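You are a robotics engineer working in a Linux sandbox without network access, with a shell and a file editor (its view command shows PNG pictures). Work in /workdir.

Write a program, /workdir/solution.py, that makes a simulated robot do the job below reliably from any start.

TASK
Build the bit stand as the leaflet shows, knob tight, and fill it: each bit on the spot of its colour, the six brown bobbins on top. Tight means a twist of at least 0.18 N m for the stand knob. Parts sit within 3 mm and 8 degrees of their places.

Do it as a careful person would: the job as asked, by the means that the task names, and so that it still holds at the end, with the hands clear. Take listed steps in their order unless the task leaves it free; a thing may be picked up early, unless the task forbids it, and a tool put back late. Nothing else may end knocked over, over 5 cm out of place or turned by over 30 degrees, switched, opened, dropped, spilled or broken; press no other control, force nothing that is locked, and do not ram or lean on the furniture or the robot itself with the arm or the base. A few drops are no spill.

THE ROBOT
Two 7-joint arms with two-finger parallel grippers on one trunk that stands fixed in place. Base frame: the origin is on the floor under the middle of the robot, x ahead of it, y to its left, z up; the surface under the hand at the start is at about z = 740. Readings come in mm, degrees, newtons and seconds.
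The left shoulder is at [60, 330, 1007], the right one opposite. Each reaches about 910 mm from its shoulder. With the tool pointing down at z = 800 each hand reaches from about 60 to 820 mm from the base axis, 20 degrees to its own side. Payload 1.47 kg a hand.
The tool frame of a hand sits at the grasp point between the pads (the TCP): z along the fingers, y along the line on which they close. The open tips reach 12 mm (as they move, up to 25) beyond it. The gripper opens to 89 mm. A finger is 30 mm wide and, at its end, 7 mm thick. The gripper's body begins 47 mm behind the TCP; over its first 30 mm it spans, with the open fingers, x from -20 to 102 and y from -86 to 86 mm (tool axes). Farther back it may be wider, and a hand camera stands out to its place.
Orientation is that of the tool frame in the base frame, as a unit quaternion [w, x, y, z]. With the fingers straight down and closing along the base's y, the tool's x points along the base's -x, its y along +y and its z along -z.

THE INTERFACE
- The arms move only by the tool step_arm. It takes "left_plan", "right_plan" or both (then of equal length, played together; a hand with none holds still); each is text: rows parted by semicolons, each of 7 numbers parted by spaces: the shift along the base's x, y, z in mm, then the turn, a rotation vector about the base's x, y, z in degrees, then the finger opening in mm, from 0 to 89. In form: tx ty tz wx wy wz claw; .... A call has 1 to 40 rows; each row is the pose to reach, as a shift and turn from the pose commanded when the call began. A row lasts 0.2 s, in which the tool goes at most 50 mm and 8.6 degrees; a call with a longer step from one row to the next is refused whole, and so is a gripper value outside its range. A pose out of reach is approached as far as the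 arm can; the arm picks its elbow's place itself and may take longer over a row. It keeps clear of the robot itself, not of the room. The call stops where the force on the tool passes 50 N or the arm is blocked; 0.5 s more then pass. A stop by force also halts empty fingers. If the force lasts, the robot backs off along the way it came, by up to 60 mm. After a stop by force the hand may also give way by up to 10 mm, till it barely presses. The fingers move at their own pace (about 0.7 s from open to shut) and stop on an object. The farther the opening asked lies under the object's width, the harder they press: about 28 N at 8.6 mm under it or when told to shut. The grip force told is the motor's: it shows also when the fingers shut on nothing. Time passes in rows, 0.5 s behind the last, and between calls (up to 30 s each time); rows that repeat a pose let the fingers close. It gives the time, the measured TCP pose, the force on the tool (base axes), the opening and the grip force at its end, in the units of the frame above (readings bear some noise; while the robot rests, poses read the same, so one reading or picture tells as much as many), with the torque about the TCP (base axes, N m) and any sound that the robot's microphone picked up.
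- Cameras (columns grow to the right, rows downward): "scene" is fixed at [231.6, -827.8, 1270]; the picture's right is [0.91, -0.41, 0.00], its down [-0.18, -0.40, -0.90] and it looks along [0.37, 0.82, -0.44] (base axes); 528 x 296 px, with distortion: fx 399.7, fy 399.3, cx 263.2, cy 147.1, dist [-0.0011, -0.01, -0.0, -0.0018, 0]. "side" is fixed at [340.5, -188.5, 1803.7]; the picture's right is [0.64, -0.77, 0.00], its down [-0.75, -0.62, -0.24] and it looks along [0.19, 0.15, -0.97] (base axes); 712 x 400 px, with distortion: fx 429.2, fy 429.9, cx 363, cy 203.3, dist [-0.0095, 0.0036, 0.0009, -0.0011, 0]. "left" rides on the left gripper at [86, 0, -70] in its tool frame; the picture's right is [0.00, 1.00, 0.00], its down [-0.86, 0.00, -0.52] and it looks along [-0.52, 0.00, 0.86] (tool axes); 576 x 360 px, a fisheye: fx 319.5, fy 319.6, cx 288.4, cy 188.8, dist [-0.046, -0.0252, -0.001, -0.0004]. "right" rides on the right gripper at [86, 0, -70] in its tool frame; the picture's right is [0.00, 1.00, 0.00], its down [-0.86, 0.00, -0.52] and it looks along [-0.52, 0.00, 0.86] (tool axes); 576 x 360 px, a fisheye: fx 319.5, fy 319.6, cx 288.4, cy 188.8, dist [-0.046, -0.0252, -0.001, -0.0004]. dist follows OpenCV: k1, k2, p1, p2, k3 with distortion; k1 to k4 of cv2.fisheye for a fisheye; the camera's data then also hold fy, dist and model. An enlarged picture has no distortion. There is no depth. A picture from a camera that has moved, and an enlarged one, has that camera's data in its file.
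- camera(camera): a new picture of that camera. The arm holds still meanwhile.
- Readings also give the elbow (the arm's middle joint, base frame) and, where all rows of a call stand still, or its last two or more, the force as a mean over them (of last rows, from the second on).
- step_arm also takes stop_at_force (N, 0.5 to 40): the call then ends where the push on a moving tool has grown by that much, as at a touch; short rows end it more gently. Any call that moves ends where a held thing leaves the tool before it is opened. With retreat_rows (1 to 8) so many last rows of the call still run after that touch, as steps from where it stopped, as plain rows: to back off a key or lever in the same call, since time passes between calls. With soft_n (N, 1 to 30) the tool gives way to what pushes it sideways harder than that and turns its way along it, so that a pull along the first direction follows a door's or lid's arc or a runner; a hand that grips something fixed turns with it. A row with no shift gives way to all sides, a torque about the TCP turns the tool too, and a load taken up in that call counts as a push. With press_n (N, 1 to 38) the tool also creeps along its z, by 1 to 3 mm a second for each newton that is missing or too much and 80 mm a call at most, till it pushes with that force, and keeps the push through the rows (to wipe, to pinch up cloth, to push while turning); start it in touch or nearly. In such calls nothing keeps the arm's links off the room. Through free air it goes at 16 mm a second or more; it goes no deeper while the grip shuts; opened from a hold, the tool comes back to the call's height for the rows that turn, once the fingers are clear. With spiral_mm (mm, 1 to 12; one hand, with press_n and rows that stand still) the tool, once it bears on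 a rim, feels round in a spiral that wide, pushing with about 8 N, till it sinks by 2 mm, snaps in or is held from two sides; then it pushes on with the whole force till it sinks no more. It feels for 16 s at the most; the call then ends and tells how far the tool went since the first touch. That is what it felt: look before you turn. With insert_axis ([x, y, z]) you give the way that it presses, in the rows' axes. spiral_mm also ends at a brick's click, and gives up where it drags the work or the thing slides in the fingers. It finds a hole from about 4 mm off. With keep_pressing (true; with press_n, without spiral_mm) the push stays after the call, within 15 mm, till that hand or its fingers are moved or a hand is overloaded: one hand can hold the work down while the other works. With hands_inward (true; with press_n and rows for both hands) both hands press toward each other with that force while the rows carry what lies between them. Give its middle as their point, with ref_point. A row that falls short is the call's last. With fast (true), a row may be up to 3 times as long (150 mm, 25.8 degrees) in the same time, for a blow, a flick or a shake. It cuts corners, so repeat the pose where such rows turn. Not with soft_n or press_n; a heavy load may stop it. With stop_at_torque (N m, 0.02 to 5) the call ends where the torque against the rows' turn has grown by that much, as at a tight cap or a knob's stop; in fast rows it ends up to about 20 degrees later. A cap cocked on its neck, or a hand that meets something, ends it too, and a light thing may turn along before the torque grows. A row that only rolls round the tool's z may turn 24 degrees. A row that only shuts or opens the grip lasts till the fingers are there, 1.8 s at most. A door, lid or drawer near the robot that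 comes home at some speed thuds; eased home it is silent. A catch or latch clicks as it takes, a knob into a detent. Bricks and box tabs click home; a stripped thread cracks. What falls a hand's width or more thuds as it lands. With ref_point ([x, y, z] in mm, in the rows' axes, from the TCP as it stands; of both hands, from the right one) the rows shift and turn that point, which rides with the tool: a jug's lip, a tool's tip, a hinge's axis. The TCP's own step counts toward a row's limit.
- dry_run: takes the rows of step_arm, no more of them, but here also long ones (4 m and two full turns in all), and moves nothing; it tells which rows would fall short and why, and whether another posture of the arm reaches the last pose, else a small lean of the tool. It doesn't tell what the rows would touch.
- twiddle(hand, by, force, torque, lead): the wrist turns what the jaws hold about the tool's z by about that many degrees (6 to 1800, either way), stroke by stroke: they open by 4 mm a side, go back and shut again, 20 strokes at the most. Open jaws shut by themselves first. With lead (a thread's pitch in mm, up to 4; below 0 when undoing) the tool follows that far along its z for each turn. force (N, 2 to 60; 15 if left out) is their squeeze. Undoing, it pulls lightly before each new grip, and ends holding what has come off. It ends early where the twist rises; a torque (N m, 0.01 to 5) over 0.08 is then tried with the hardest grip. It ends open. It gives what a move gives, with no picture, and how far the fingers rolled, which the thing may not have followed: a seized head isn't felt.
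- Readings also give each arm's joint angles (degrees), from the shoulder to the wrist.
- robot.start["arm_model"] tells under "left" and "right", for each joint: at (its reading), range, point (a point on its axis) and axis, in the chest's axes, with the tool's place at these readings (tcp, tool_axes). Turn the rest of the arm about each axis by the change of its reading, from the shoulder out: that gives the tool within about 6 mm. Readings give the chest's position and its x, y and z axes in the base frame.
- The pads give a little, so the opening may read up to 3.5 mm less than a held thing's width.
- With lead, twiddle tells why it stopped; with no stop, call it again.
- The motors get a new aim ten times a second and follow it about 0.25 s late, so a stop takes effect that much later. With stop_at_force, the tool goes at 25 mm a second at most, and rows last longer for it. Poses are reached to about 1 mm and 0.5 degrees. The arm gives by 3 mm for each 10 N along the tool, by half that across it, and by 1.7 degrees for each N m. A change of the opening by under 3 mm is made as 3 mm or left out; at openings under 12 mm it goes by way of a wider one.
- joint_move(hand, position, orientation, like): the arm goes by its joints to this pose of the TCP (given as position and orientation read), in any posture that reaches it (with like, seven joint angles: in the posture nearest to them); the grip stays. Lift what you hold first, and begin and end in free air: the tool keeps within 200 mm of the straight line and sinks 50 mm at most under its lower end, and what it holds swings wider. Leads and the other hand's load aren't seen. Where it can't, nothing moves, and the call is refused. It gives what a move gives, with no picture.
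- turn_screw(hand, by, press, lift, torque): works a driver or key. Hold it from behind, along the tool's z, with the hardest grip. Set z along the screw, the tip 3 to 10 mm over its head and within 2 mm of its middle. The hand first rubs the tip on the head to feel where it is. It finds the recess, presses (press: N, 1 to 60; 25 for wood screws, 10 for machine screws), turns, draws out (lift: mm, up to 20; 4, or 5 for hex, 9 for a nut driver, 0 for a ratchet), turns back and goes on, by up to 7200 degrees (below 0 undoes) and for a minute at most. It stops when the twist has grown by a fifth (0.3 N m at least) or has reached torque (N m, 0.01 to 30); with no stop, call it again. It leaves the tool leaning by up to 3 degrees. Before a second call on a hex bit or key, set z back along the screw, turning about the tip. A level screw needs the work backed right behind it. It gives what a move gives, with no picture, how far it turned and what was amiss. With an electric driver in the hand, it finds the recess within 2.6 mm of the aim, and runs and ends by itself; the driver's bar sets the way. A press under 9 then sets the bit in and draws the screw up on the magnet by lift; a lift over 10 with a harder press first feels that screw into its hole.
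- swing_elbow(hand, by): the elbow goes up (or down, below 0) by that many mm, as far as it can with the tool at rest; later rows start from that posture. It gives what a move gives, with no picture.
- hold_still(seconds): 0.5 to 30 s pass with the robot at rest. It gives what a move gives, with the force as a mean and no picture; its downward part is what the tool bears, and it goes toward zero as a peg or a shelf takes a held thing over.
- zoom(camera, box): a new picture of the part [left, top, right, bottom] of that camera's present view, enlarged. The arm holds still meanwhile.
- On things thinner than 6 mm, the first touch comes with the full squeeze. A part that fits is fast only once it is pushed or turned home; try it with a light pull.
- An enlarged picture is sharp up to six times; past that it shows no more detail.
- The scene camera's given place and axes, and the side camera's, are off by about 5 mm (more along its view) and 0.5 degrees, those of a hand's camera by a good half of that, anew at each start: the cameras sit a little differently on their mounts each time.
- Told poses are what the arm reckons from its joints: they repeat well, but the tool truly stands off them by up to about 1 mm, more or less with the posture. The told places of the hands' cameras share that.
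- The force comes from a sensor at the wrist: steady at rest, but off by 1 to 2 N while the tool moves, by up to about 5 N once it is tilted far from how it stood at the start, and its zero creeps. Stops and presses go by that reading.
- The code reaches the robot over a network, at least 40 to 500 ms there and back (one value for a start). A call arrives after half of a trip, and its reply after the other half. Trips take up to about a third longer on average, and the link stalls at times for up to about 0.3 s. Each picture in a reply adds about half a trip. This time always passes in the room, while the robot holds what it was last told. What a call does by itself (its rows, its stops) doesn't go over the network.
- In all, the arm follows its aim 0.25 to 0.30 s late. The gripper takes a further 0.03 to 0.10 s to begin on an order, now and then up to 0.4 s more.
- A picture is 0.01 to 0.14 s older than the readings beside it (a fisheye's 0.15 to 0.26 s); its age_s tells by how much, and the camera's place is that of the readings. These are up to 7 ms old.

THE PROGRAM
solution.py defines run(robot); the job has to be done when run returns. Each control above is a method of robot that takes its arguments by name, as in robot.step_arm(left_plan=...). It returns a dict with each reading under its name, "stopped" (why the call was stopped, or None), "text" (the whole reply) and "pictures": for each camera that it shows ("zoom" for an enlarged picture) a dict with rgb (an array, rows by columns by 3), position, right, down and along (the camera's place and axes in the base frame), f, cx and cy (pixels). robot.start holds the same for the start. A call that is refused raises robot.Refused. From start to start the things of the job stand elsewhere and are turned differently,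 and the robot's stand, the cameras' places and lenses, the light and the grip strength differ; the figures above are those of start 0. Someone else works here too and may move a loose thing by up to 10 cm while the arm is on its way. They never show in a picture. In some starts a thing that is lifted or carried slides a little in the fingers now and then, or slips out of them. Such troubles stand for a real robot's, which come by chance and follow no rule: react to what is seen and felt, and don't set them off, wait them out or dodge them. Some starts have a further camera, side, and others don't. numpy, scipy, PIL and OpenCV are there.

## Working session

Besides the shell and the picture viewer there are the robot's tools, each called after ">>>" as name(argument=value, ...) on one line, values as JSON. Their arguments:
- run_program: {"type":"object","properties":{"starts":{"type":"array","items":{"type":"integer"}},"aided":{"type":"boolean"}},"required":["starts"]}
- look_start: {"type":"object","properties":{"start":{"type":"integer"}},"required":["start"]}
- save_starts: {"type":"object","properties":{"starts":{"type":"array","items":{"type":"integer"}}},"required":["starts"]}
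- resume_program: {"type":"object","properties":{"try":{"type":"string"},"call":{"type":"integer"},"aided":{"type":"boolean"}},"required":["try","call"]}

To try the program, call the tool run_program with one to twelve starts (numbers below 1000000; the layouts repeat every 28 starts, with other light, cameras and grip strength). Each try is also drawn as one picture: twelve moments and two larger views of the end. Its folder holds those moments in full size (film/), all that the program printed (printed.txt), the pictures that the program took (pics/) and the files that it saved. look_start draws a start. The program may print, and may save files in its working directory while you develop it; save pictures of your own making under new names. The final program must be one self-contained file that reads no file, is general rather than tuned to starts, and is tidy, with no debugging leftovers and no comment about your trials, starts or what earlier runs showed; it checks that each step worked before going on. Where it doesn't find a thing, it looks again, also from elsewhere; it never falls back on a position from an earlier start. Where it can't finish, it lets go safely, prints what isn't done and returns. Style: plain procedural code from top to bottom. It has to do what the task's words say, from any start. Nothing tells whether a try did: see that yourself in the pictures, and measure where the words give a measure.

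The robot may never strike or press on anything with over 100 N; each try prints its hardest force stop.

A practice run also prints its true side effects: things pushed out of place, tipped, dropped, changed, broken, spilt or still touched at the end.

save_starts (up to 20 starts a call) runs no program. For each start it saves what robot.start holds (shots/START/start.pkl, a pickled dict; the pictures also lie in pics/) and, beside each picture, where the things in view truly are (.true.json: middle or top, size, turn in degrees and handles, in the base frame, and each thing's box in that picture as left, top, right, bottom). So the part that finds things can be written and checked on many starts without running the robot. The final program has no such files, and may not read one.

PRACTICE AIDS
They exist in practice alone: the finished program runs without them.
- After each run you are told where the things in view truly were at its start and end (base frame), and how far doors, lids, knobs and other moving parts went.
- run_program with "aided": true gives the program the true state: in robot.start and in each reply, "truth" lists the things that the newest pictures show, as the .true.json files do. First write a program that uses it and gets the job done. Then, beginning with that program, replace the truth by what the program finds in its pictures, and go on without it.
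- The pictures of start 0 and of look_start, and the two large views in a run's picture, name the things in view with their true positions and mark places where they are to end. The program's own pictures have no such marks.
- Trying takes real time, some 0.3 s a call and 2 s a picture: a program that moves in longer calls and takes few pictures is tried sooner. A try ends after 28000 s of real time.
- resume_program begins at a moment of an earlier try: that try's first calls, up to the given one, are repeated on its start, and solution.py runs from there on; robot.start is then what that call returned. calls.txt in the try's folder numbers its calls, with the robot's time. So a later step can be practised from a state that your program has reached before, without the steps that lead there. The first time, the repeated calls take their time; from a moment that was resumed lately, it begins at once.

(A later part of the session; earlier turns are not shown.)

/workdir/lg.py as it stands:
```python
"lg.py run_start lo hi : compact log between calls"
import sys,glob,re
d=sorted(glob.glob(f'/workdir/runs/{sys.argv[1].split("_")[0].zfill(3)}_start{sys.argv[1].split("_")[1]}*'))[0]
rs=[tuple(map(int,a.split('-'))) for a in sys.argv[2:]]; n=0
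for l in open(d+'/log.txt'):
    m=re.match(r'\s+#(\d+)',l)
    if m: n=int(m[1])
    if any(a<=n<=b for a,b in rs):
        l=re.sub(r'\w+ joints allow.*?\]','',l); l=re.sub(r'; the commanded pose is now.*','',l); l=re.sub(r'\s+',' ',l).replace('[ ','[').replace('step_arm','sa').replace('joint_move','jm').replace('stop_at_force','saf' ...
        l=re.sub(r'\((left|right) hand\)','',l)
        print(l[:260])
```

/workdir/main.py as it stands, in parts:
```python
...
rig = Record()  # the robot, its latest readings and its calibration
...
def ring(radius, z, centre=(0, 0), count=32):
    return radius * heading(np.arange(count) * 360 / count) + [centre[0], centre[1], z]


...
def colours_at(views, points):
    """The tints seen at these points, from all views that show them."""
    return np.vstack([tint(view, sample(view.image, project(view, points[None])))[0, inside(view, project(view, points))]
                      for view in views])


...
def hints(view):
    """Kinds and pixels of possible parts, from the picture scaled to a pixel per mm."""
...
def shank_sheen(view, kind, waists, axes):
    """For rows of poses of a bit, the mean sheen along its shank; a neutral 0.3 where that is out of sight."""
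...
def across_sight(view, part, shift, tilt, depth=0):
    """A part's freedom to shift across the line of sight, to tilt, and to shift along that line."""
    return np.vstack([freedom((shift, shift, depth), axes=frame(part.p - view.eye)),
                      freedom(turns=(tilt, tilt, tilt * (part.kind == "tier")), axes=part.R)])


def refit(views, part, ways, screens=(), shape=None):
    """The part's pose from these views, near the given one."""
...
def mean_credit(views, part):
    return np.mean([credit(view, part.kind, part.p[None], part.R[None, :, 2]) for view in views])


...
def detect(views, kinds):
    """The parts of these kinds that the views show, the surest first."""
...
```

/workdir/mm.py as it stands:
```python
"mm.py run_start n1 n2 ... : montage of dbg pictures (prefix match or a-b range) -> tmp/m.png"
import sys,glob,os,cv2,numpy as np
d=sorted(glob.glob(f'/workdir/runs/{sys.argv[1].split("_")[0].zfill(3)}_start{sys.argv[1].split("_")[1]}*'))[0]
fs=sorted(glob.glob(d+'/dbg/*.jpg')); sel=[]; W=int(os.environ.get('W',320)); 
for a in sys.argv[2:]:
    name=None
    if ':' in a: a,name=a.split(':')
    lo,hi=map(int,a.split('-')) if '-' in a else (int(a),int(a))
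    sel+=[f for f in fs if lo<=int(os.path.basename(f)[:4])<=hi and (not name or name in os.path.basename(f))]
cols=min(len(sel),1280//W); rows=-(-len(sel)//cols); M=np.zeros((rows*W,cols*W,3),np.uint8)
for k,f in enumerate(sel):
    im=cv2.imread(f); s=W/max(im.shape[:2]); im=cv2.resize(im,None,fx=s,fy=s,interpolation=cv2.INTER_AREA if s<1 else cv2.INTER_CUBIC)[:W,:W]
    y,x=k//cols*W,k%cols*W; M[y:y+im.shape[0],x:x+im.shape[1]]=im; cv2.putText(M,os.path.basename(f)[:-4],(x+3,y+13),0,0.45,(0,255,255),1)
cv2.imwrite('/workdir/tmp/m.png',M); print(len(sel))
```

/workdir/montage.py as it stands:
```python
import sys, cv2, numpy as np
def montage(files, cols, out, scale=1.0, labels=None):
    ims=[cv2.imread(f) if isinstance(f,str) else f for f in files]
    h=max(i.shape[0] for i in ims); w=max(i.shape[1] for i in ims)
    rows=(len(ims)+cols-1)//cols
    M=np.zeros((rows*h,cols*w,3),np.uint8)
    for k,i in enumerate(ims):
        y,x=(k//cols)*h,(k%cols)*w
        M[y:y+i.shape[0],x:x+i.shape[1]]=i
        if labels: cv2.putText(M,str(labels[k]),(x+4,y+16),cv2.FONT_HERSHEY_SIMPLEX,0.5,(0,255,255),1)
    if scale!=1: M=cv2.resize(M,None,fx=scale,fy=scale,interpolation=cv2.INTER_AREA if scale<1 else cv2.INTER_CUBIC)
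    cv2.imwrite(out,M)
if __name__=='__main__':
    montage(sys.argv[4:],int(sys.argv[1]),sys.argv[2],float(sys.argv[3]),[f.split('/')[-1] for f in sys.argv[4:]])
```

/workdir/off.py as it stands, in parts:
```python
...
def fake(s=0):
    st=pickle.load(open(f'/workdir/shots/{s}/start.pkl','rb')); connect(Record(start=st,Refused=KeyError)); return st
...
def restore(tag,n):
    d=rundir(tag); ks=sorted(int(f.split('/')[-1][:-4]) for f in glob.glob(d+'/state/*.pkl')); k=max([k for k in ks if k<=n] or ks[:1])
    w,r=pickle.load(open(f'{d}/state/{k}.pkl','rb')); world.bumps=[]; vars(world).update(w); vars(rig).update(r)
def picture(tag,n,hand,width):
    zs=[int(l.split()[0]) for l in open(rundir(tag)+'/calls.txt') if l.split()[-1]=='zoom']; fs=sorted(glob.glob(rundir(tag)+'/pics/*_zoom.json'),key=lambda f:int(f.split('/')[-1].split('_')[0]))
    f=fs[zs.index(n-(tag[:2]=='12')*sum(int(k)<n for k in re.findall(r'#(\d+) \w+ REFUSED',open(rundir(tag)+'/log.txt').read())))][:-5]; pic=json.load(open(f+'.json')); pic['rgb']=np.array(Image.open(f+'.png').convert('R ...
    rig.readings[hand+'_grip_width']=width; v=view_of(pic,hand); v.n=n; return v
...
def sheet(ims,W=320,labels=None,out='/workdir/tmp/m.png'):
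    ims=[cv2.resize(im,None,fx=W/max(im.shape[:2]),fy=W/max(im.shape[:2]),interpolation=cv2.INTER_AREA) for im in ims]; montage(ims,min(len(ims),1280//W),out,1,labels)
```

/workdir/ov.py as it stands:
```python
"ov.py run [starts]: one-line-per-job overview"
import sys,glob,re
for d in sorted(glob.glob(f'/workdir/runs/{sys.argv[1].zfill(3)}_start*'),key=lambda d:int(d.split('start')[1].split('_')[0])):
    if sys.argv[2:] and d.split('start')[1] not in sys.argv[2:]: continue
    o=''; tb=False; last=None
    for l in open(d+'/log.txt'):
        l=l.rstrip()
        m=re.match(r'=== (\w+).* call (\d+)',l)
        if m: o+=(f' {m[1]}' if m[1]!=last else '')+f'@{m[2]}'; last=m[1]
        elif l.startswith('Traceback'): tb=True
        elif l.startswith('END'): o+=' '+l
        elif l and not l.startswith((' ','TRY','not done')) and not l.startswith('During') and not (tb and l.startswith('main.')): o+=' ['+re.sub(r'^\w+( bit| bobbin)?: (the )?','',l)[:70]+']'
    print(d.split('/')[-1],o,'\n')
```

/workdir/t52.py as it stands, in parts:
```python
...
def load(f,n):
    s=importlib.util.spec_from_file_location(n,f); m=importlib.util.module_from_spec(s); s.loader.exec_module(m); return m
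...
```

View /workdir/tmp/m.png

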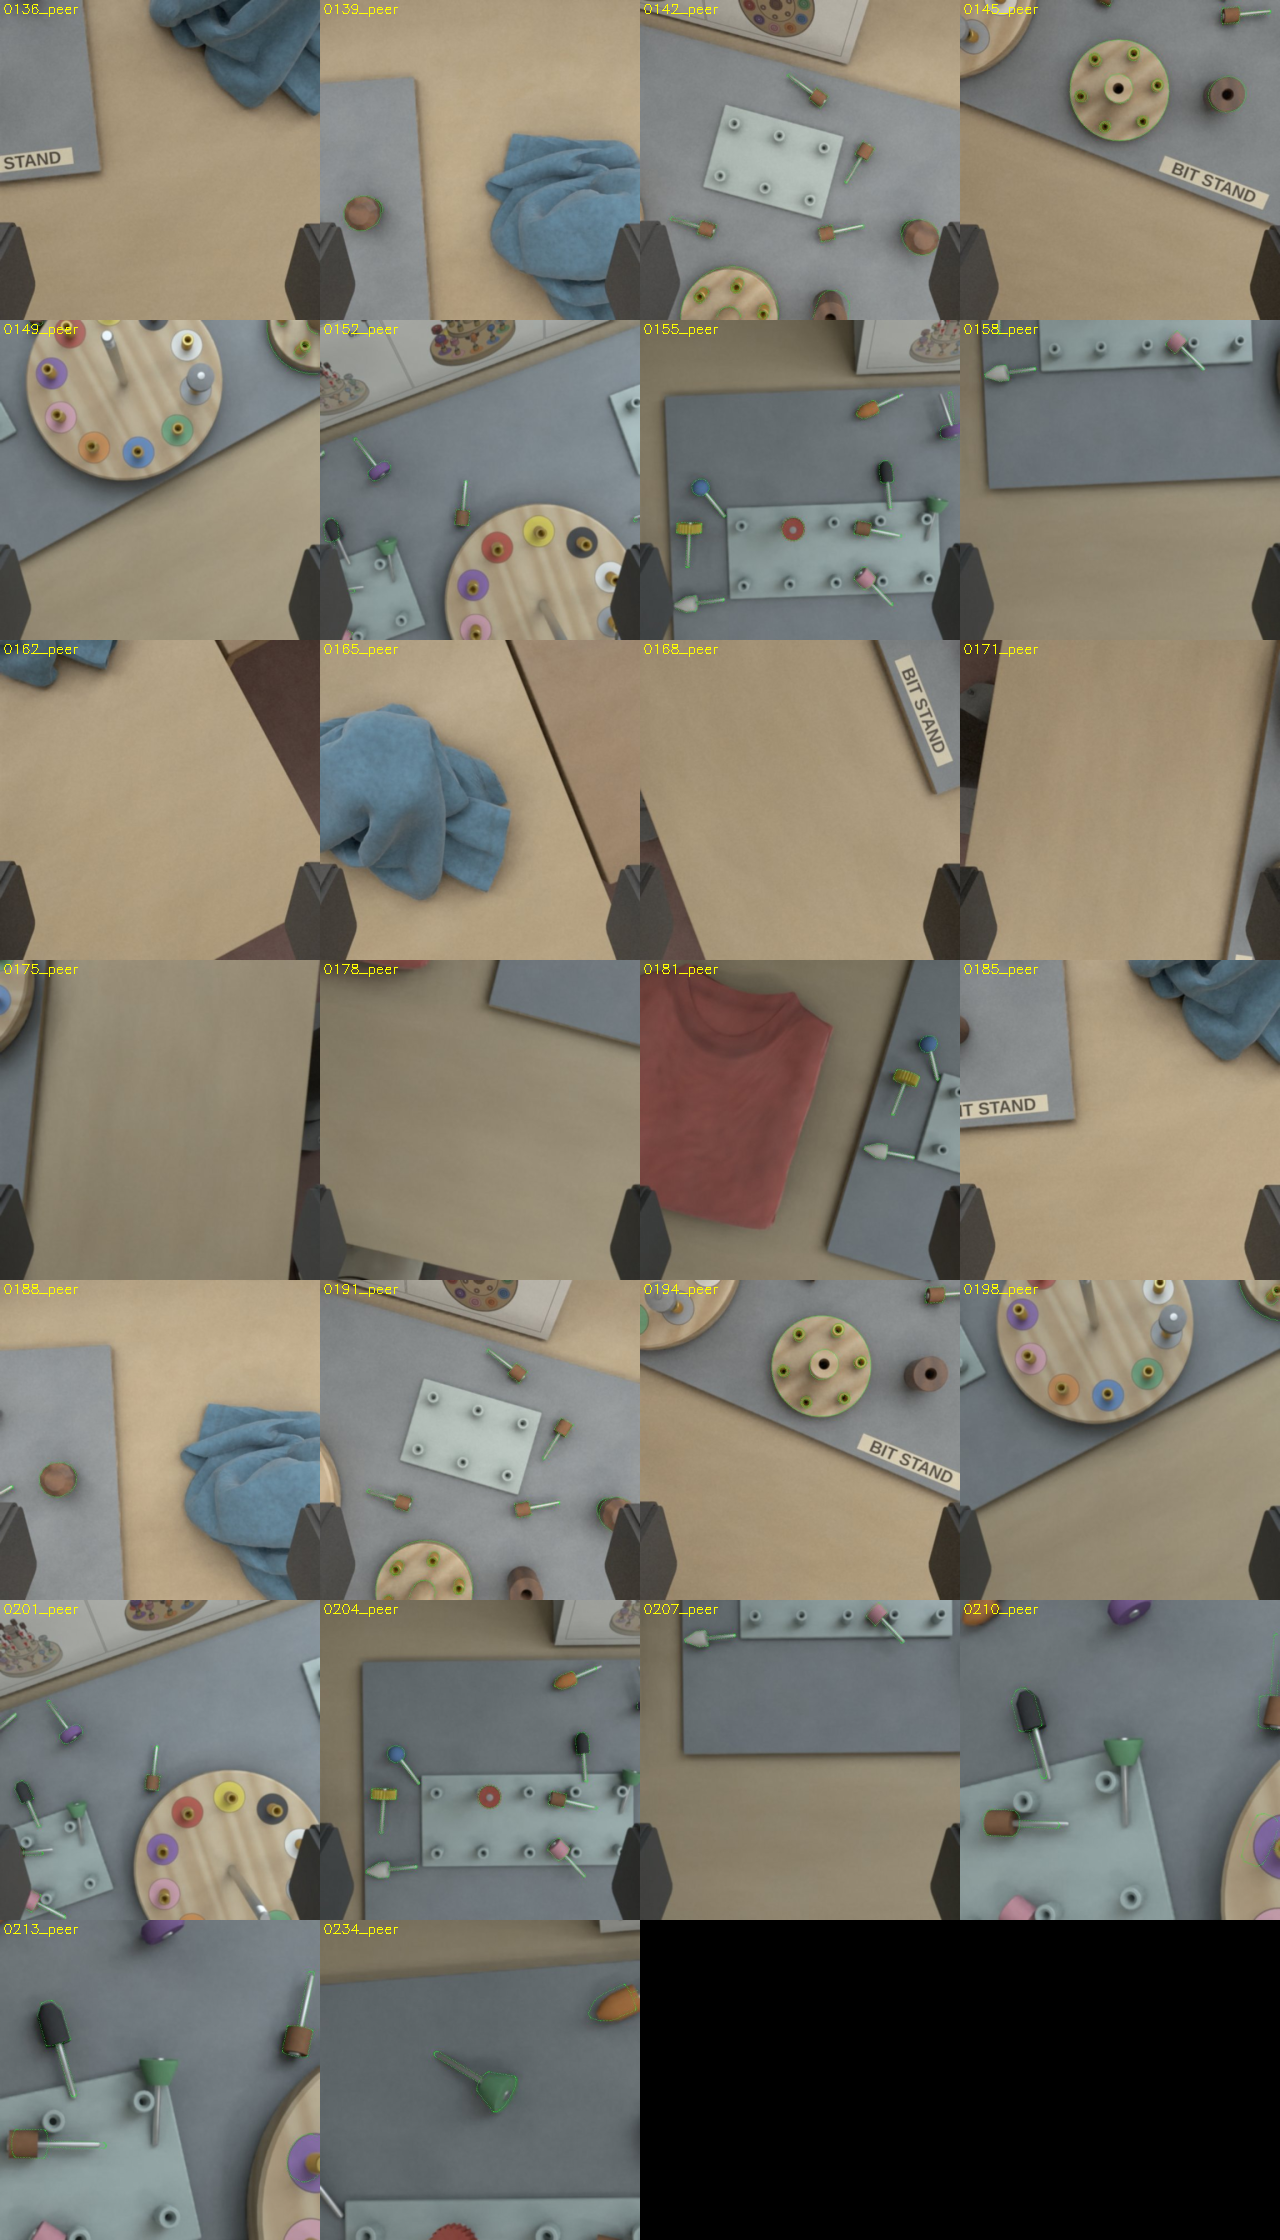

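```bash
cd /workdir; grep -n "cal \|green" runs/024_start23/log.txt | head -20 | cut -c1-250;  grep -n "cal \|green" runs/024_start25/log.txt | head -20 | cut -c1-250
cat > t56.py <<'E'
from off import *
fake(23); restore('24_23',181)
print(rig.wood, rig.offset)
vs=[picture('24_23',n,'left',88.7) for n in (210,213)]
for v in vs:
    print([(k,p.round()) for k,p in hints(v) if k=='green'])
ps=detect(vs,{'green'})
for p in ps:
    print(p.p,p.R[:,2],p.score,mean_credit(vs,p),refit(vs,p,across_sight(vs[0],p,.5,1)).score)
    print(colours_at(vs,p.p+ring(3,0,count=6)-3*p.R[:,2]))
    print([shank_sheen(v,'green',p.p[None],p.R[None,:,2]) for v in vs])
fake(23); restore('24_23',234)
v=picture('24_23',234,'left',88.7)
for p in detect([v],{'green'}):
    print(p.p,p.R[:,2],p.score,mean_credit([v],p), colours_at([v],p.p+ring(3,0,count=6)-3*p.R[:,2]),shank_sheen(v,'green',p.p[None],p.R[None,:,2]))
E
python t56.py
```

```text
35:   cal right [ 2.4   0.52 -4.82  0.19  0.14 -0.07] [ 0.17 -0.28] 770.0045869663004
43:   cal left [-2.11 -0.3   1.45  0.03  0.04 -0.04] [ 0.11 -0.22] 770.5253920353259
123:=== green bit call 132 t279 real 325 cpu 28
145:green bit: no loose green part is in sight
146:=== green bit call 181 t365 real 415 cpu 40
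161:   plan_fitting 0.9s <kind=green p=[716.6  183.64 758.54] R=[ 0.97 -0.24 -0.  ] score=0.55> [[left, right], None]
162:   plan_shifting 0.8s [left, <kind=green p=[-6.  0. 20.] R=[1. 0. 0.] lean=-90 station=0.00>, [721.82 179.62 778.35], z[ 0.03  0.13 -0.99]]
174:      grip <kind=green p=[-5.62 -0.06 19.5 ] R=[ 1.   -0.   -0.01] lean=-90 station=0.00 hand=left>
181:=== green bit call 230 t471 real 514 cpu 52
185:   stock 1.7s orange74@805,245,756/0.1 green59@765,301,758/0.2
186:   plan_fitting 0.7s <kind=green p=[765.45 300.53 758.14] R=[-0.52 -0.84  0.17] score=0.59> [[left, right], [left, <kind=green p=[-9.  0. 17.] R=[-0.34  0.   -0.94] lean=20 station=0.00>, [759.98 291.81 774.38], z[ 0.46  0.74 -0.5 ]]]
199:      grip <kind=green p=[-8.84  0.09 16.84] R=[-0.38 -0.01 -0.93] lean=20 station=0.00 hand=left>
208:      grip <kind=green p=[-9.54 -0.01 17.42] R=[-0.36 -0.01 -0.93] lean=20 station=0.00 hand=left>
213:      grip <kind=green p=[-9.46  0.   17.51] R=[-0.35 -0.01 -0.94] lean=20 station=0.00 hand=left>
228:      seat green (array([ 1.23,  1.32, -0.45]), 0.86)
1378:      seat green None
1381:      seat green None
1420:=== green bit call 1307 t2812 real 4005 cpu 139
1423:      seat green None
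1438:   stock 1.0s orange65@575,117,804/1.0 blue61@553,86,806/1.0 green61@553,44,811/1.0
35:   cal right [ 2.23 -1.71 -3.33  0.1  -0.04  0.07] [ 0.17 -0.26] 770.3957408181572
75:   cal right [ 2.51 -1.53 -3.23  0.1  -0.14  0.17] [ 0.16 -0.26] 770.5420258585275
115:   cal right [ 1.96 -1.4  -3.09  0.14 -0.01  0.21] [ 0.16 -0.27] 770.0877050563843
155:   cal right [ 2.15 -1.43 -3.15  0.13 -0.07  0.2 ] [ 0.17 -0.26] 769.9672752089976
195:   cal right [ 2.53 -1.47 -3.29  0.12 -0.13  0.19] [ 0.16 -0.26] 770.3558548156849
203:   cal left [ 0.48 -2.64 -4.95 -0.1  -0.07 -0.05] [ 0.19 -0.25] 769.668658250193
252:=== green bit call 357 t588 real 603 cpu 35
263:   stock 7.6s tier93@555,-210,795/1.0 orange86@751,1,757/-0.2 brown86@748,-173,756/0.0 black80@549,157,755/-0.0 pink79@718,156,758/0.2 white79@719,271,757/-0.4 yellow78@646,336,761/0.1 brown77@730,-350,757/-0.3 brown77@617,-178,762/0.2 brown77@75
280:green bit: no loose green part is in sight
281:=== green bit call 418 t694 real 718 cpu 49
292:   stock 7.2s tier94@555,-210,795/1.0 brown83@748,-173,756/0.0 orange82@752,2,756/0.1 black81@549,157,755/-0.0 pink81@719,156,757/0.0 yellow80@646,336,760/-0.0 red80@581,196,763/0.0 blue78@615,225,761/-0.0 white77@718,273,756/0.1 brown75@730,-350
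314:green bit: no loose green part is in sight
315:=== green bit call 487 t815 real 855 cpu 65
326:   stock 12.4s tier98@555,-210,795/1.0 orange84@750,2,757/-0.3 brown82@616,-179,756/0.0 black82@549,157,755/-0.0 pink81@719,156,757/-0.0 yellow79@646,336,760/-0.0 blue78@615,224,761/-0.1 brown77@730,-350,756/0.1 red77@581,196,763/0.0 brown76@748,
341:   plan_fitting 0.4s <kind=green p=[642.9  146.82 762.31] R=[ 0.55 -0.81  0.2 ] score=0.54> [[right, left], None]
342:   plan_shifting 0.6s [left, <kind=green p=[ 0.  0. 20.] R=[-1.  0. -0.] lean=90 station=0.00>, [640.64 150.14 781.91], z[ 0.11 -0.17 -0.98]]
354:      grip <kind=green p=[ 1.04 -0.02 20.46] R=[-1.    0.02  0.04] lean=90 station=0.00 hand=left>
361:=== green bit call 556 t957 real 1015 cpu 81
366:   stock 1.6s green72@384,49,752/0.2
367:   plan_fitting 0.7s <kind=green p=[383.55  49.45 751.89] R=[0.75 0.63 0.17] score=0.72> [[right, left], [left, <kind=green p=[-9.  0. 14.] R=[-0.34  0.   -0.94] lean=20 station=0.00>, [389.41  54.38 766.66], z[-0.66 -0.56 -0.5 ]]]
{'left': array([ 0.11, -0.22]), 'right': array([ 0.17, -0.28])} {'left': array([-2.11, -0.3 ,  1.45,  0.03,  0.04, -0.04]), 'right': array([ 2.4 ,  0.52, -4.82,  0.19,  0.14, -0.07])}
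[('green', array([299., 277.])), ('green', array([313., 255.])), ('green', array([322., 263.]))]
[('green', array([288., 277.])), ('green', array([266., 261.])), ('green', array([266., 254.])), ('green', array([291., 262.])), ('green', array([265., 283.]))]
[716.6  183.64 753.97] [ 0.97 -0.24 -0.  ] 0.5481992581413256 0.5014176199098285 0.599199116230011
[[-0.61 -0.13]
 [-0.6  -0.13]
 [-0.6  -0.13]
 [-0.6  -0.13]
 [-0.61 -0.13]
 [-0.61 -0.13]
 [-0.59 -0.12]
 [-0.58 -0.14]
 [-0.59 -0.13]
 [-0.6  -0.13]
 [-0.61 -0.12]
 [-0.61 -0.13]]
[array([0.35], dtype=float32), array([0.13], dtype=float32)]
[764.74 299.23 759.76] [-0.53 -0.83  0.19] 0.5616627306547463 0.5431731474487416 [[-0.6  -0.12]
 [-0.59 -0.13]
 [-0.59 -0.14]
 [-0.58 -0.11]
 [-0.43  0.02]
 [-0.57 -0.1 ]] [0.35]
```

```bash
cd /workdir; cat bench.py bcmp.py; W=320 python mm.py 24_25 357-380:peer 505-530:peer
```

```text
"detection benchmark: view sets of take_stock from run 021, with the places of parts that were then really picked"
from off import *
from t21 import hands
import os,sys
def sets(tag):
    L=open(rundir(tag)+'/log.txt').read().split('\n'); H=hands(tag); n=0; prev=0; out=[]; picks=[]; cur=None
    peers=[int(f[:4]) for f in sorted(os.listdir(rundir(tag)+'/dbg')) if 'peer' in f]
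    for i,l in enumerate(L):
        m=re.match(r'\s+#(\d+)',l)
        if m: n=int(m[1])
        if l.startswith('===') or 'fit find_base' in l and prev: prev=max(prev,n+2*('fit' in l)) if prev else n
        if l.startswith('   stock'):
            ns=[k for k in peers if (prev<k<=n+2 if prev else 20<k<50)]; prev=n+2
            if ns: out.append([(k,)+H[max(j for j in H if j<k)] for k in ns])
        m=re.match(r'\s+plan_fitting \S+ <kind=(\w+) p=\[(.*?)\] R=\[(.*?)\]',l)
        if m: cur=(m[1],nums(m[2]),nums(m[3]),n)
        if l.startswith('      grip') and cur: picks.append(cur); cur=None
    return out,picks
def work(tag):
    fake(int(tag.split('_')[1])); S,picks=sets(tag); res=[]
    for j,s in enumerate(S):
        if j and (j%3 or len(s)>2) and not (tag=='21_11' and s[0][0] in(772,804) or tag=='21_7' and s[0][0]==125): continue
        restore(tag,s[0][0]); vs=[picture(tag,*k) for k in s]
        if j==0:
            for job in world.jobs: job.done=False
            world.parts=[]
        world.misses=[]
        for p in take_stock(vs):
            true=any(k==p.kind and length(q-p.p)<7 and n>=s[0][0] for k,q,z,n in picks)
            v=(showing_whole(vs,p.p,18) or showing(vs,p.p) or vs)[0]; r=int(v.f*40/length(p.p-v.eye))
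            crop=cv2.getRectSubPix(draw(v,SHAPES[p.kind],p.p,p.R),(2*r,2*r),tuple(map(float,project(v,p.p-12*p.R[:,2]))))
            res.append(dict(tag=tag,n=s[0][0],views=len(s),kind=p.kind,p=p.p,z=p.R[:,2],score=p.score,true=true,crop=cv2.resize(crop,(128,128),interpolation=cv2.INTER_AREA)))
    return res
if __name__=='__main__':
    from multiprocessing import Pool
    t=time.time()
    with Pool(2) as P: R=sum(P.map(work,['21_%d'%s for s in (0,1,2,3,4,6,7,8,9,10,11,13)]),[])
    pickle.dump(R,open(f'tmp/bench_{sys.argv[1]}.pkl','wb')); print(len(R),time.time()-t)
    for k in list(HEADS)+list(SEATS):
        T=[r['score'] for r in R if r['kind']==k and r['true']]; F=sorted([r['score'] for r in R if r['kind']==k and not r['true']])[::-1]
        print(f'{k:7s} true {len(T):3d}',np.sort(T)[:5],np.median(T).round(2),' other',len(F),np.array(F[:9]))
from off import *
import sys
A,B=[pickle.load(open(f'tmp/bench_{k}.pkl','rb')) for k in sys.argv[1:3]]; ims=[];lab=[]
for X,Y,name in((B,A,'+'),(A,B,'-')):
  for r in X:
    if r['score']>.55 and not any(o['tag']==r['tag'] and o['n']==r['n'] and o['kind']==r['kind'] and length(o['p']-r['p'])<5 and o['z']@r['z']>(.9 if r['kind']!='spacer' else -2) and o['score']>.55 for o in Y):
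        ims.append(r['crop']); lab.append(f"{name}{r['kind'][:4]}{r['score']*100:.0f} v{r['views']} {r['tag'][3:]}")
print(len(ims)); sheet(ims[:90],128,lab[:90])
15
```

View /workdir/tmp/m.png

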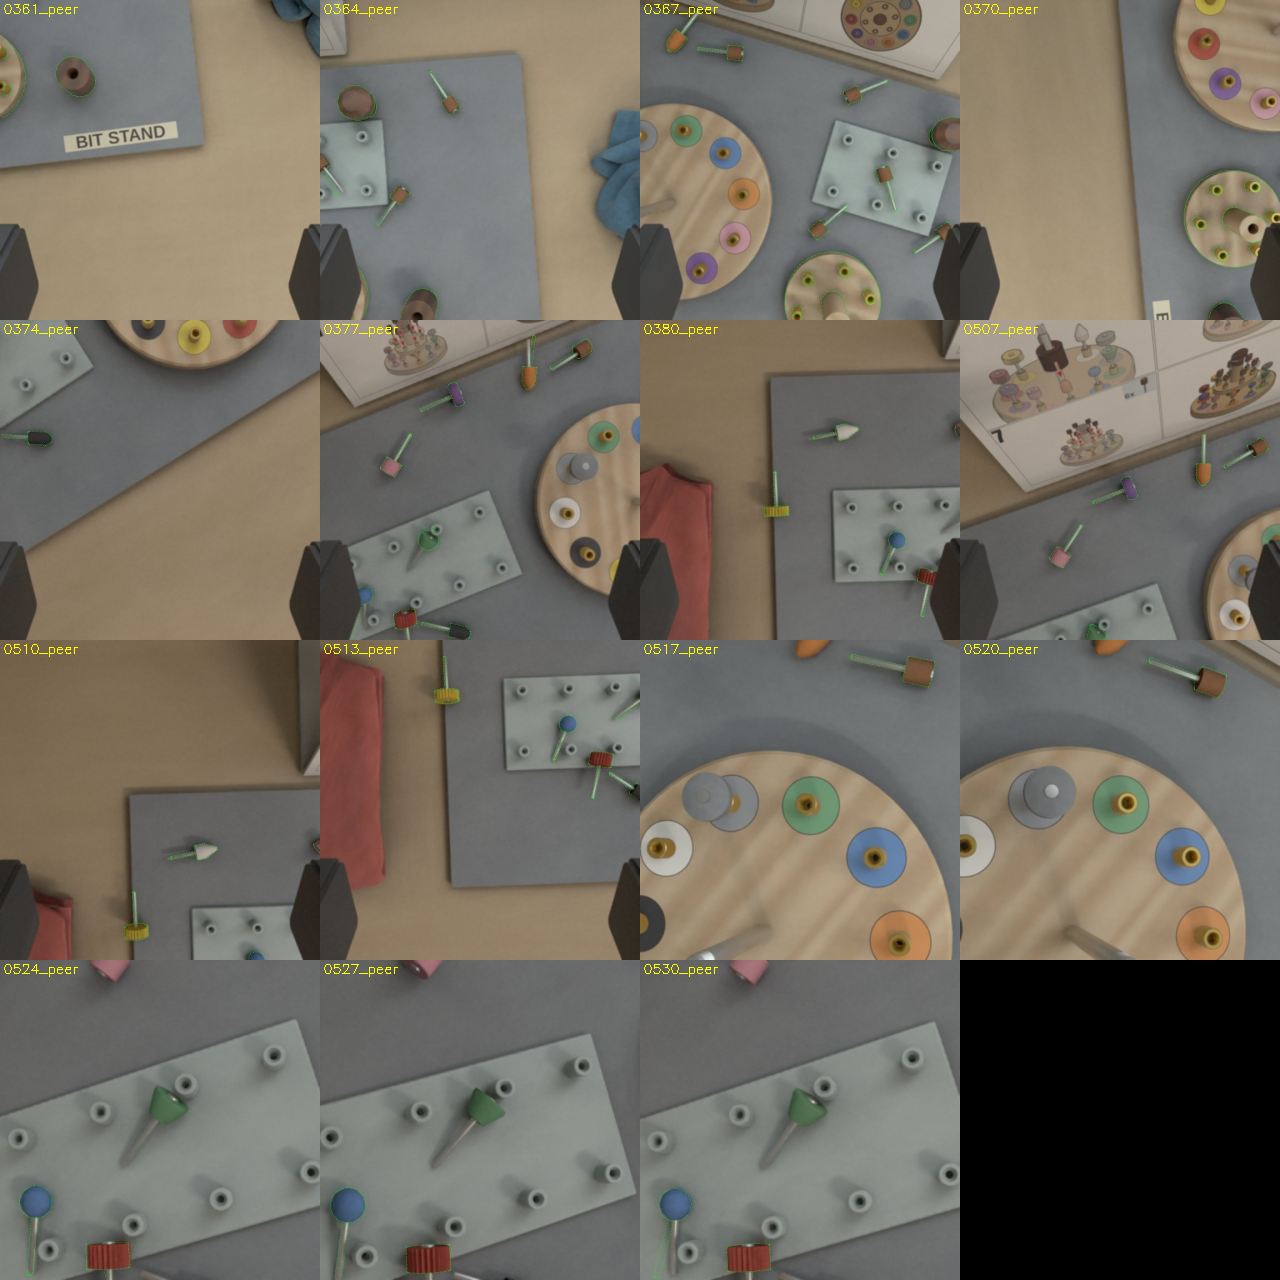

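```bash
cd /workdir; ls tmp/bench*; time python bench.py base24
```

```text
tmp/bench_new.pkl
tmp/bench_old.pkl
592 249.38902950286865
grey    true  13 [0.59 0.7  0.71 0.74 0.76] 0.76  other 21 [0.64 0.64 0.64 0.6  0.57 0.55 0.55 0.52 0.51]
green   true  36 [0.47 0.48 0.49 0.49 0.5 ] 0.59  other 8 [0.49 0.48 0.47 0.47 0.47 0.46 0.45 0.45]
blue    true  18 [0.67 0.68 0.7  0.71 0.75] 0.79  other 3 [0.46 0.45 0.45]
orange  true  20 [0.72 0.73 0.73 0.74 0.74] 0.77  other 5 [0.49 0.49 0.49 0.46 0.46]
pink    true  22 [0.66 0.68 0.69 0.7  0.71] 0.76  other 9 [0.75 0.49 0.49 0.48 0.47 0.47 0.47 0.47 0.47]
purple  true  22 [0.62 0.69 0.72 0.72 0.74] 0.77  other 9 [0.76 0.74 0.72 0.56 0.55 0.52 0.51 0.51 0.48]
red     true  18 [0.76 0.78 0.78 0.79 0.81] 0.82  other 9 [0.79 0.75 0.73 0.7  0.7  0.66 0.56 0.55 0.45]
yellow  true  23 [0.69 0.73 0.74 0.75 0.75] 0.78  other 15 [0.81 0.79 0.73 0.71 0.64 0.63 0.63 0.62 0.58]
black   true  31 [0.73 0.77 0.78 0.78 0.78] 0.79  other 31 [0.85 0.84 0.83 0.81 0.79 0.78 0.78 0.74 0.59]
white   true  24 [0.56 0.58 0.61 0.66 0.67] 0.75  other 34 [0.78 0.73 0.73 0.72 0.71 0.66 0.6  0.6  0.56]
brown   true 101 [0.6  0.6  0.6  0.62 0.62] 0.76  other 66 [0.83 0.82 0.82 0.81 0.8  0.8  0.8  0.8  0.8 ]
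spacer  true  10 [0.53 0.53 0.58 0.58 0.59] 0.6  other 8 [0.73 0.71 0.7  0.67 0.66 0.65 0.64 0.59]
tier    true  13 [0.83 0.86 0.87 0.9  0.9 ] 0.91  other 5 [0.93 0.93 0.91 0.87 0.46]
knob    true  12 [0.65 0.68 0.69 0.7  0.72] 0.73  other 6 [0.76 0.75 0.74 0.71 0.7  0.69]
real	4m10.126s
user	7m46.073s
sys	0m2.757s
```

```bash
cd /workdir; cat > t57.py <<'E'
from off import *
import sys
R=[r for r in pickle.load(open(f'tmp/bench_{sys.argv[1]}.pkl','rb')) if r['kind']==sys.argv[2]]
R.sort(key=lambda r:(r['true'],r['score']))
sheet([r['crop'] for r in R],128,[f"{'T' if r['true'] else 'F'}{r['score']*100:.0f} v{r['views']} {r['tag'][3:]}" for r in R])
E
python t57.py base24 green
```

```text
(no output)
```

View /workdir/tmp/m.png

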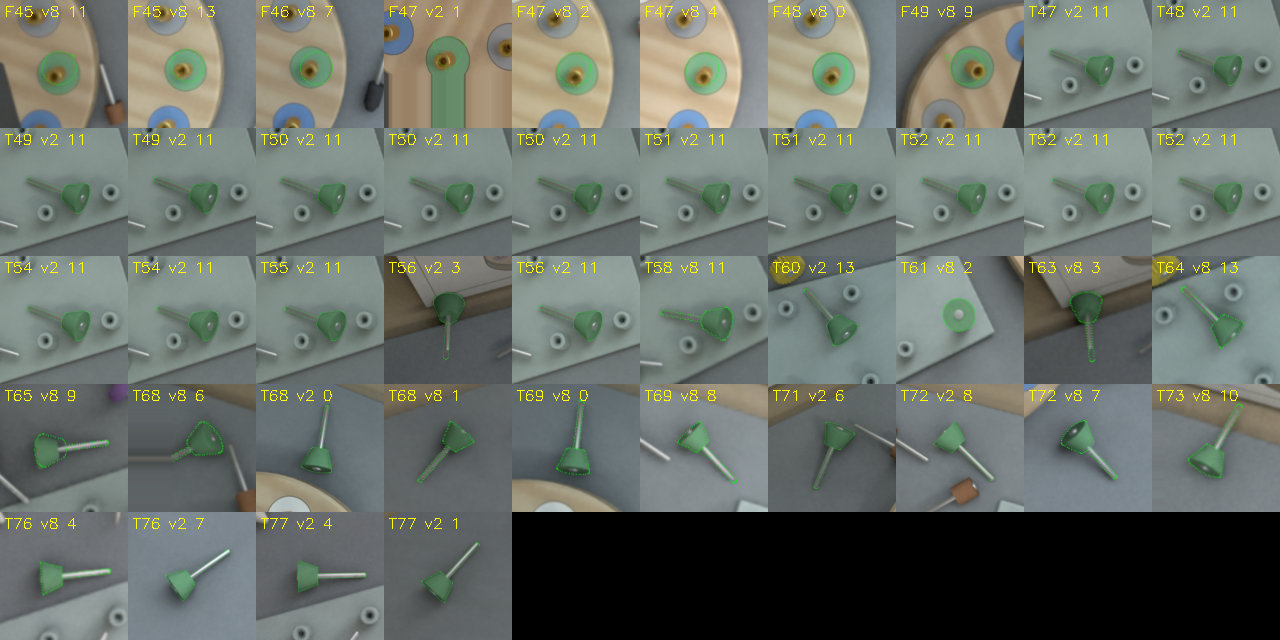

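```bash
cd /workdir; python ov.py 24 24 | fold -w 250; python lg.py 24_24 640-760 | grep -v "fit check_grip\|fit hover" | cut -c1-230
```

```text
024_start24  grey@67@90 [part slipped out of the fingers]@112 green@171 blue@211@235 [part slipped out of the fingers]@256 orange@311@336 pink@377@402 purple@442 red@480@504 yellow@542 black@580 white@617 spacer@656 [left hand met something on its wa
y]@757 [no loose spacer part is in sight]@827 [right hand met something on its way]@877 [right hand met something on its way]@947 [right hand met something on its way]@1032 tier@1101 knob@1141 brown@1205@1229@1268 [stand is not where it was] [brown b
obbin cannot be fitted as it is held] [setting it down as it is: the brown part cannot be put down as it is h]@1331@1370@1410@1451@1475@1517 [part slipped out of the fingers]@1541@1587 review@1625 yellow@1640@1698 END calls 1736 real 4832 cpu 188 

 #643 sa l1 {'saf': 4} t1288 p[679.7 -22.7 831.8] w11.2 g27.3 F[-0.4 0.5 -0.3] M0.02 J[22 45 5 81 24 38 118] 
 grip <kind=white p=[-11.88 -0.09 18.15] R=[-0.46 -0. -0.89] lean=25 station=0.00 hand=left> 
 tip [0. 0. 0.] 
 fit sight_stand n[641, 645] d[-0.05 0.08 0.32] t[0. 0. 0.04] s0.76 
 fit sight_mouth n[645] d[0. 0. 0.] t[0. 0. 0.] s0.00 
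 #646 sa l1 t1291 p[680.3 -22.2 829.9] w11.2 g27.8 F[-0.2 0.1 -0.6] M0.02 J[21 45 6 83 26 36 115] 
 #647 sa l32 {'saf': 9, 'soft_n': 1.5} t1298 p[679.2 -21.1 818.5] w11.2 g28.3 F[-0.4 0.3 0.1] M0.03 J[21 46 7 83 26 35 114] 
 sunk [0.95 -1.47 7.65] 
 #648 sa l10 {'saf': 9, 'soft_n': 1.5} t1301 p[679.7 -21.1 812.1] w11.2 g27.3 F[-1.6 1.2 5.2] M0.01 J[20 46 7 83 26 34 114] 
 sunk [0.16 -1.15 13.88] 
 fit sight_mouth n[650] d[-0.05 0.07 -0.19] t[0. 0. 0.] s0.77 
 beside False 
 #651 sa l3 t1304 p[679.7 -21.2 812.2] w18.9 g0.1 F[-0.3 0.4 -0.1] M0.02 J[20 46 7 83 26 34 113] 
 #652 sa l1 t1305 p[679.5 -20.6 833. ] w18.9 g0.1 F[-0.2 0.3 -0.3] M0.01 J[21 44 6 83 26 36 115] 
 #653 sa l1 t1306 p[679.2 -21.9 836.5] w18.9 g0.0 F[-0.2 0.5 -0.6] M0.0 J[21 44 6 83 26 37 115] 
 seat white (array([-0.26, 1.26, -0.21]), 0.57) 
 #656 sa l6 t1310 p[678.8 -22. 974.9] w18.9 g0.1 F[-0.1 0.2 -0.7] M0.01 J[22 35 3 75 22 53 123] 
=== spacer call 656 t1310 real 1612 cpu 80 
 #657 jm l t1313 p[450.7 494.8 1015.6] w18.9 g0.2 F[-0.2 0.3 -0.1] M0.01 J[-27 -5 -8 116 25 79 64] 
 #658 jm r t1316 p[394.2 -330.6 979.8] w89.0 g0.0 F[1. -0.3 -0.2] M0.05 J[1 -53 -10 169 20 33 -25] 
 #661 jm r t1319 p[438.7 -259.8 991.8] w89.0 g0.0 F[0.6 -0.5 -0.2] M0.03 J[6 -25 -3 141 18 56 -75] 
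 stock 0.4s 
 #664 jm r t1323 p[402.8 -327.1 980.5] w89.0 g0.1 F[1. -0.1 -0.1] M0.04 J[2 -50 -9 167 20 32 -26] 
 #667 jm r t1327 p[446.5 -252.7 990.8] w89.0 g0.2 F[0.4 -0.6 -0.6] M0.03 J[7 -23 -3 140 18 55 -75] 
 stock 1.4s tier94@555,-210,795/1.0 
 #670 jm r t1332 p[484.2 -404.1 980.7] w89.0 g0.1 F[0.2 0.3 0.1] M-0.03 J[-10 -27 0 153 0 23 0] 
 #673 jm r t1335 p[704.6 -406.6 980.8] w89.0 g0.1 F[0.1 0.4 0.2] M-0.04 J[-8 15 1 108 0 25 0] 
 #676 jm r t1338 p[704.5 -189.5 980.7] w89.0 g0.0 F[0.8 -0.1 0.5] M0.01 J[12 17 0 105 0 26 0] 
 #679 jm r t1342 p[518.8 -181.4 987.6] w89.0 g0.0 F[0.5 -0.3 0.1] M0.02 J[14 -13 3 136 1 34 -1] 
 #682 sa l3 t1346 p[449.8 495.2 1014.9] w89.0 g0.0 F[-0.3 0.5 -0.5] M0.02 J[-28 -5 -8 116 25 79 64] 
 #683 jm r t1349 p[450.1 -494.9 1015.2] w89.0 g0.2 F[0.8 -0.7 -0.2] M0.06 J[-32 -5 -4 116 25 79 64] 
 #684 jm l t1351 p[488.7 68.7 980.6] w89.0 g0.0 F[-0.5 -0.2 -0.6] M0.04 J[31 -12 0 140 0 21 0] 
 #687 jm l t1355 p[707.4 64. 980.3] w89.0 g0.1 F[-0.7 0.2 -0.8] M0.01 J[22 25 0 94 0 30 0] 
 #690 jm l t1358 p[703.7 282.9 981. ] w89.0 g0.1 F[-0.7 0.3 -1.2] M-0.01 J[4 15 0 109 0 26 0] 
 #693 jm l t1361 p[483.9 283.8 981. ] w89.0 g0.1 F[-0.7 0.1 -0.8] M0.01 J[5 -28 1 154 1 23 -1] 
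 stock 4.7s tier98@556,-210,795/1.0 brown83@654,-351,755/-0.0 brown82@758,-144,755/-0.0 brown82@759,-209,755/0.0 brown80@617,-194,755/-0.0 brown78@751,-177,755/0.1 brown77@751,-360,756/0.1 knob70@720,-338,772/1.0 spacer68@451,-267
 #696 jm l t1370 p[450. 495.3 1015.4] w89.0 g0.0 F[-1. 0.2 -0.5] M0.06 J[-33 -5 -3 116 25 79 64] 
 #697 jm r t1372 p[408.3 -322.3 980.3] w89.0 g0.1 F[1. -0.4 0.2] M0.08 J[3 -49 -9 167 22 31 -26] 
 #700 jm r t1376 p[405.1 -234. 993.3] w89.0 g0.1 F[0.3 -0.3 0.1] M0.01 J[23 -36 -4 149 -12 51 46] 
 #701 jm r t1379 p[406.7 -192.7 975.3] w89.0 g0.1 F[0.1 0.4 0.5] M-0.03 J[40 -16 5 140 -45 71 116] 
 stock 0.8s 
 #704 jm r t1383 p[404.2 -238.4 994.1] w89.0 g0.1 F[0.3 -0.3 0.3] M0.01 J[21 -36 -1 150 -12 51 45] 
 #705 jm r t1386 p[404.8 -323.7 980.6] w89.0 g0.0 F[0.8 -0.3 0.2] M0.05 J[3 -50 -9 167 20 32 -25] 
 #708 jm r t1390 p[447.4 -250.7 990.8] w89.0 g0.0 F[0.5 -0.8 0.2] M0.03 J[7 -23 -4 139 19 55 -75] 
 stock 1.5s tier95@556,-210,795/1.0 
 #711 jm r t1396 p[380.3 -476.1 980.6] w89.0 g0.0 F[0.4 -0.1 0.3] M0.0 J[-24 -47 0 165 0 31 0] 
 #714 jm r t1399 p[599.4 -518.9 980. ] w89.0 g0.0 F[0.2 -0.1 0.2] M0.0 J[-21 2 1 126 0 22 0] 
 #717 jm r t1404 p[383.8 -287.3 980.8] w89.0 g0.0 F[0.8 -1. -0.1] M0.07 J[-7 -34 -4 150 32 64 -98] 
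 #720 jm r t1407 p[402.5 -68. 980.2] w89.0 g0.1 F[0.6 -1.4 -0.1] M0.02 J[26 -13 -2 133 36 58 -97] 
 #723 jm r t1413 p[449.5 -495.4 1014.9] w89.0 g0.1 F[0.6 -1.1 0.2] M0.05 J[-25 -5 -11 116 24 79 64] 
 #724 jm l t1417 p[387.9 246.4 980.6] w89.0 g0.0 F[-0.4 0.8 -0.9] M0.02 J[3 -31 -7 148 32 62 -97] 
 #727 jm l t1421 p[378.5 437.4 980.4] w89.0 g0.0 F[-0.7 0. -1.2] M-0.02 J[-18 -52 0 167 0 34 0] 
 #730 jm l t1425 p[599.9 516.4 981.2] w89.0 g0.1 F[-0.6 0.4 -1. ] M-0.04 J[-18 1 -1 126 0 22 0] 
 stock 3.5s tier94@555,-210,797/1.0 
 #733 jm l t1432 p[449.7 495.2 1015.4] w89.0 g0.1 F[-0.5 0.7 -0.9] M0.03 J[-26 -5 -10 116 25 79 64] 
 #734 jm r t1435 p[399.1 -323.5 979.9] w89.0 g0.0 F[0.7 -0.4 0.4] M0.06 J[3 -52 -10 168 20 32 -25] 
 #737 jm r t1438 p[442.4 -251.2 991.4] w89.0 g0.0 F[0.3 -0.8 0.2] M0.03 J[8 -24 -4 140 18 55 -74] 
 stock 0.6s spacer64@452,-266,759/-0.9 
 plan_fitting 0.8s <kind=spacer p=[451.55 -266.43 758.97] R=[0.39 0. -0.92] score=0.64> [[left, right], [left, <kind=spacer p=[-6. 0. 17.] R=[-0.42 0. -0.91] lean=25 station=0.00>, [454.69 -257.49 774.31], z[0.08 -0.3 -0.95]]] 
 #740 sa l3 t1443 p[449.9 495.1 1015. ] w34.9 g0.1 F[-0.4 0.1 -0.5] M0.03 J[-26 -5 -10 116 25 79 64] 
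 #741 jm r t1447 p[449.8 -496.3 1014.9] w89.0 g0.0 F[0.5 -0.7 0.2] M0.04 J[-26 -5 -10 116 25 79 64] 
 #742 jm l t1449 p[616.2 183.6 1013.3] w34.9 g0.1 F[-0.1 0.4 -0.6] M0.01 J[13 15 -3 93 15 68 79] 
 #743 jm l t1452 p[455.6 -256. 975. ] w34.9 g0.0 F[-0.2 0.6 -0.8] M0.01 J[53 36 2 72 6 56 94] 
 #744 sa l6 {'saf': 5} t1460 p[454.3 -258.8 806.1] w34.9 g0.0 F[-0.1 1. -1. ] M0.0 J[53 46 2 82 8 35 91] 
 #747 sa l1 t1463 p[453.3 -258.3 806.3] w34.9 g0.0 F[0. 0.7 -0.9] M0.0 J[53 46 3 83 8 35 90] 
 #748 sa l12 {'saf': 3} t1464 p[453.4 -258.3 801.1] w35.2 g0.5 F[-0.6 0.9 -0.4] M0.01 J[53 47 3 82 8 34 90] STOP row 5 : touch; the commanded pose now lies on the row's line, as far along as the tool got 
spacer: the left hand met something on its way 
 #749 sa l6 t1466 p[453. -258.2 975.2] w34.9 g0.1 F[0.1 0.1 -0.5] M0.0 J[53 35 2 72 7 56 94] 
 #750 jm l t1468 p[615.6 184. 1012.9] w34.9 g0.0 F[-0.3 0.1 -1.1] M0.02 J[10 15 0 93 16 68 78] 
 #751 jm l t1470 p[449.2 494.9 1014.4] w34.9 g0.1 F[-0.1 0.4 -0.9] M0.01 J[-36 -5 0 116 25 79 63] 
 #752 jm r t1473 p[593. -108.1 980.6] w89.0 g0.1 F[0.8 -0.6 0. ] M0.08 J[4 2 18 125 38 22 -34] 
 #755 jm r t1477 p[551.3 -26.6 980.3] w89.0 g0.1 F[0.5 -0.2 0.3] M0.02 J[16 2 17 125 -40 22 35] 
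 fit find_base n[754, 757] d[0.31 0.02 0. ] t[0. 0. 0.12] s0.62 
 fit find_base n[754, 757] d[-0.03 0. 0. ] t[0. 0. 0.01] s0.81 
=== spacer call 757 t1478 real 1821 cpu 96 
 #758 jm r t1482 p[407.9 -325.2 980.8] w89.0 g0.1 F[0.5 -0.2 0.1] M0.03 J[3 -49 -10 167 23 31 -27] 
```

```bash
cd /workdir; W=320 python mm.py 24_24 660-666 699-710 736-746 860-875:hover 930-946:hover 1010-1030:hover 1040-1075:hover
```

```text
10
```

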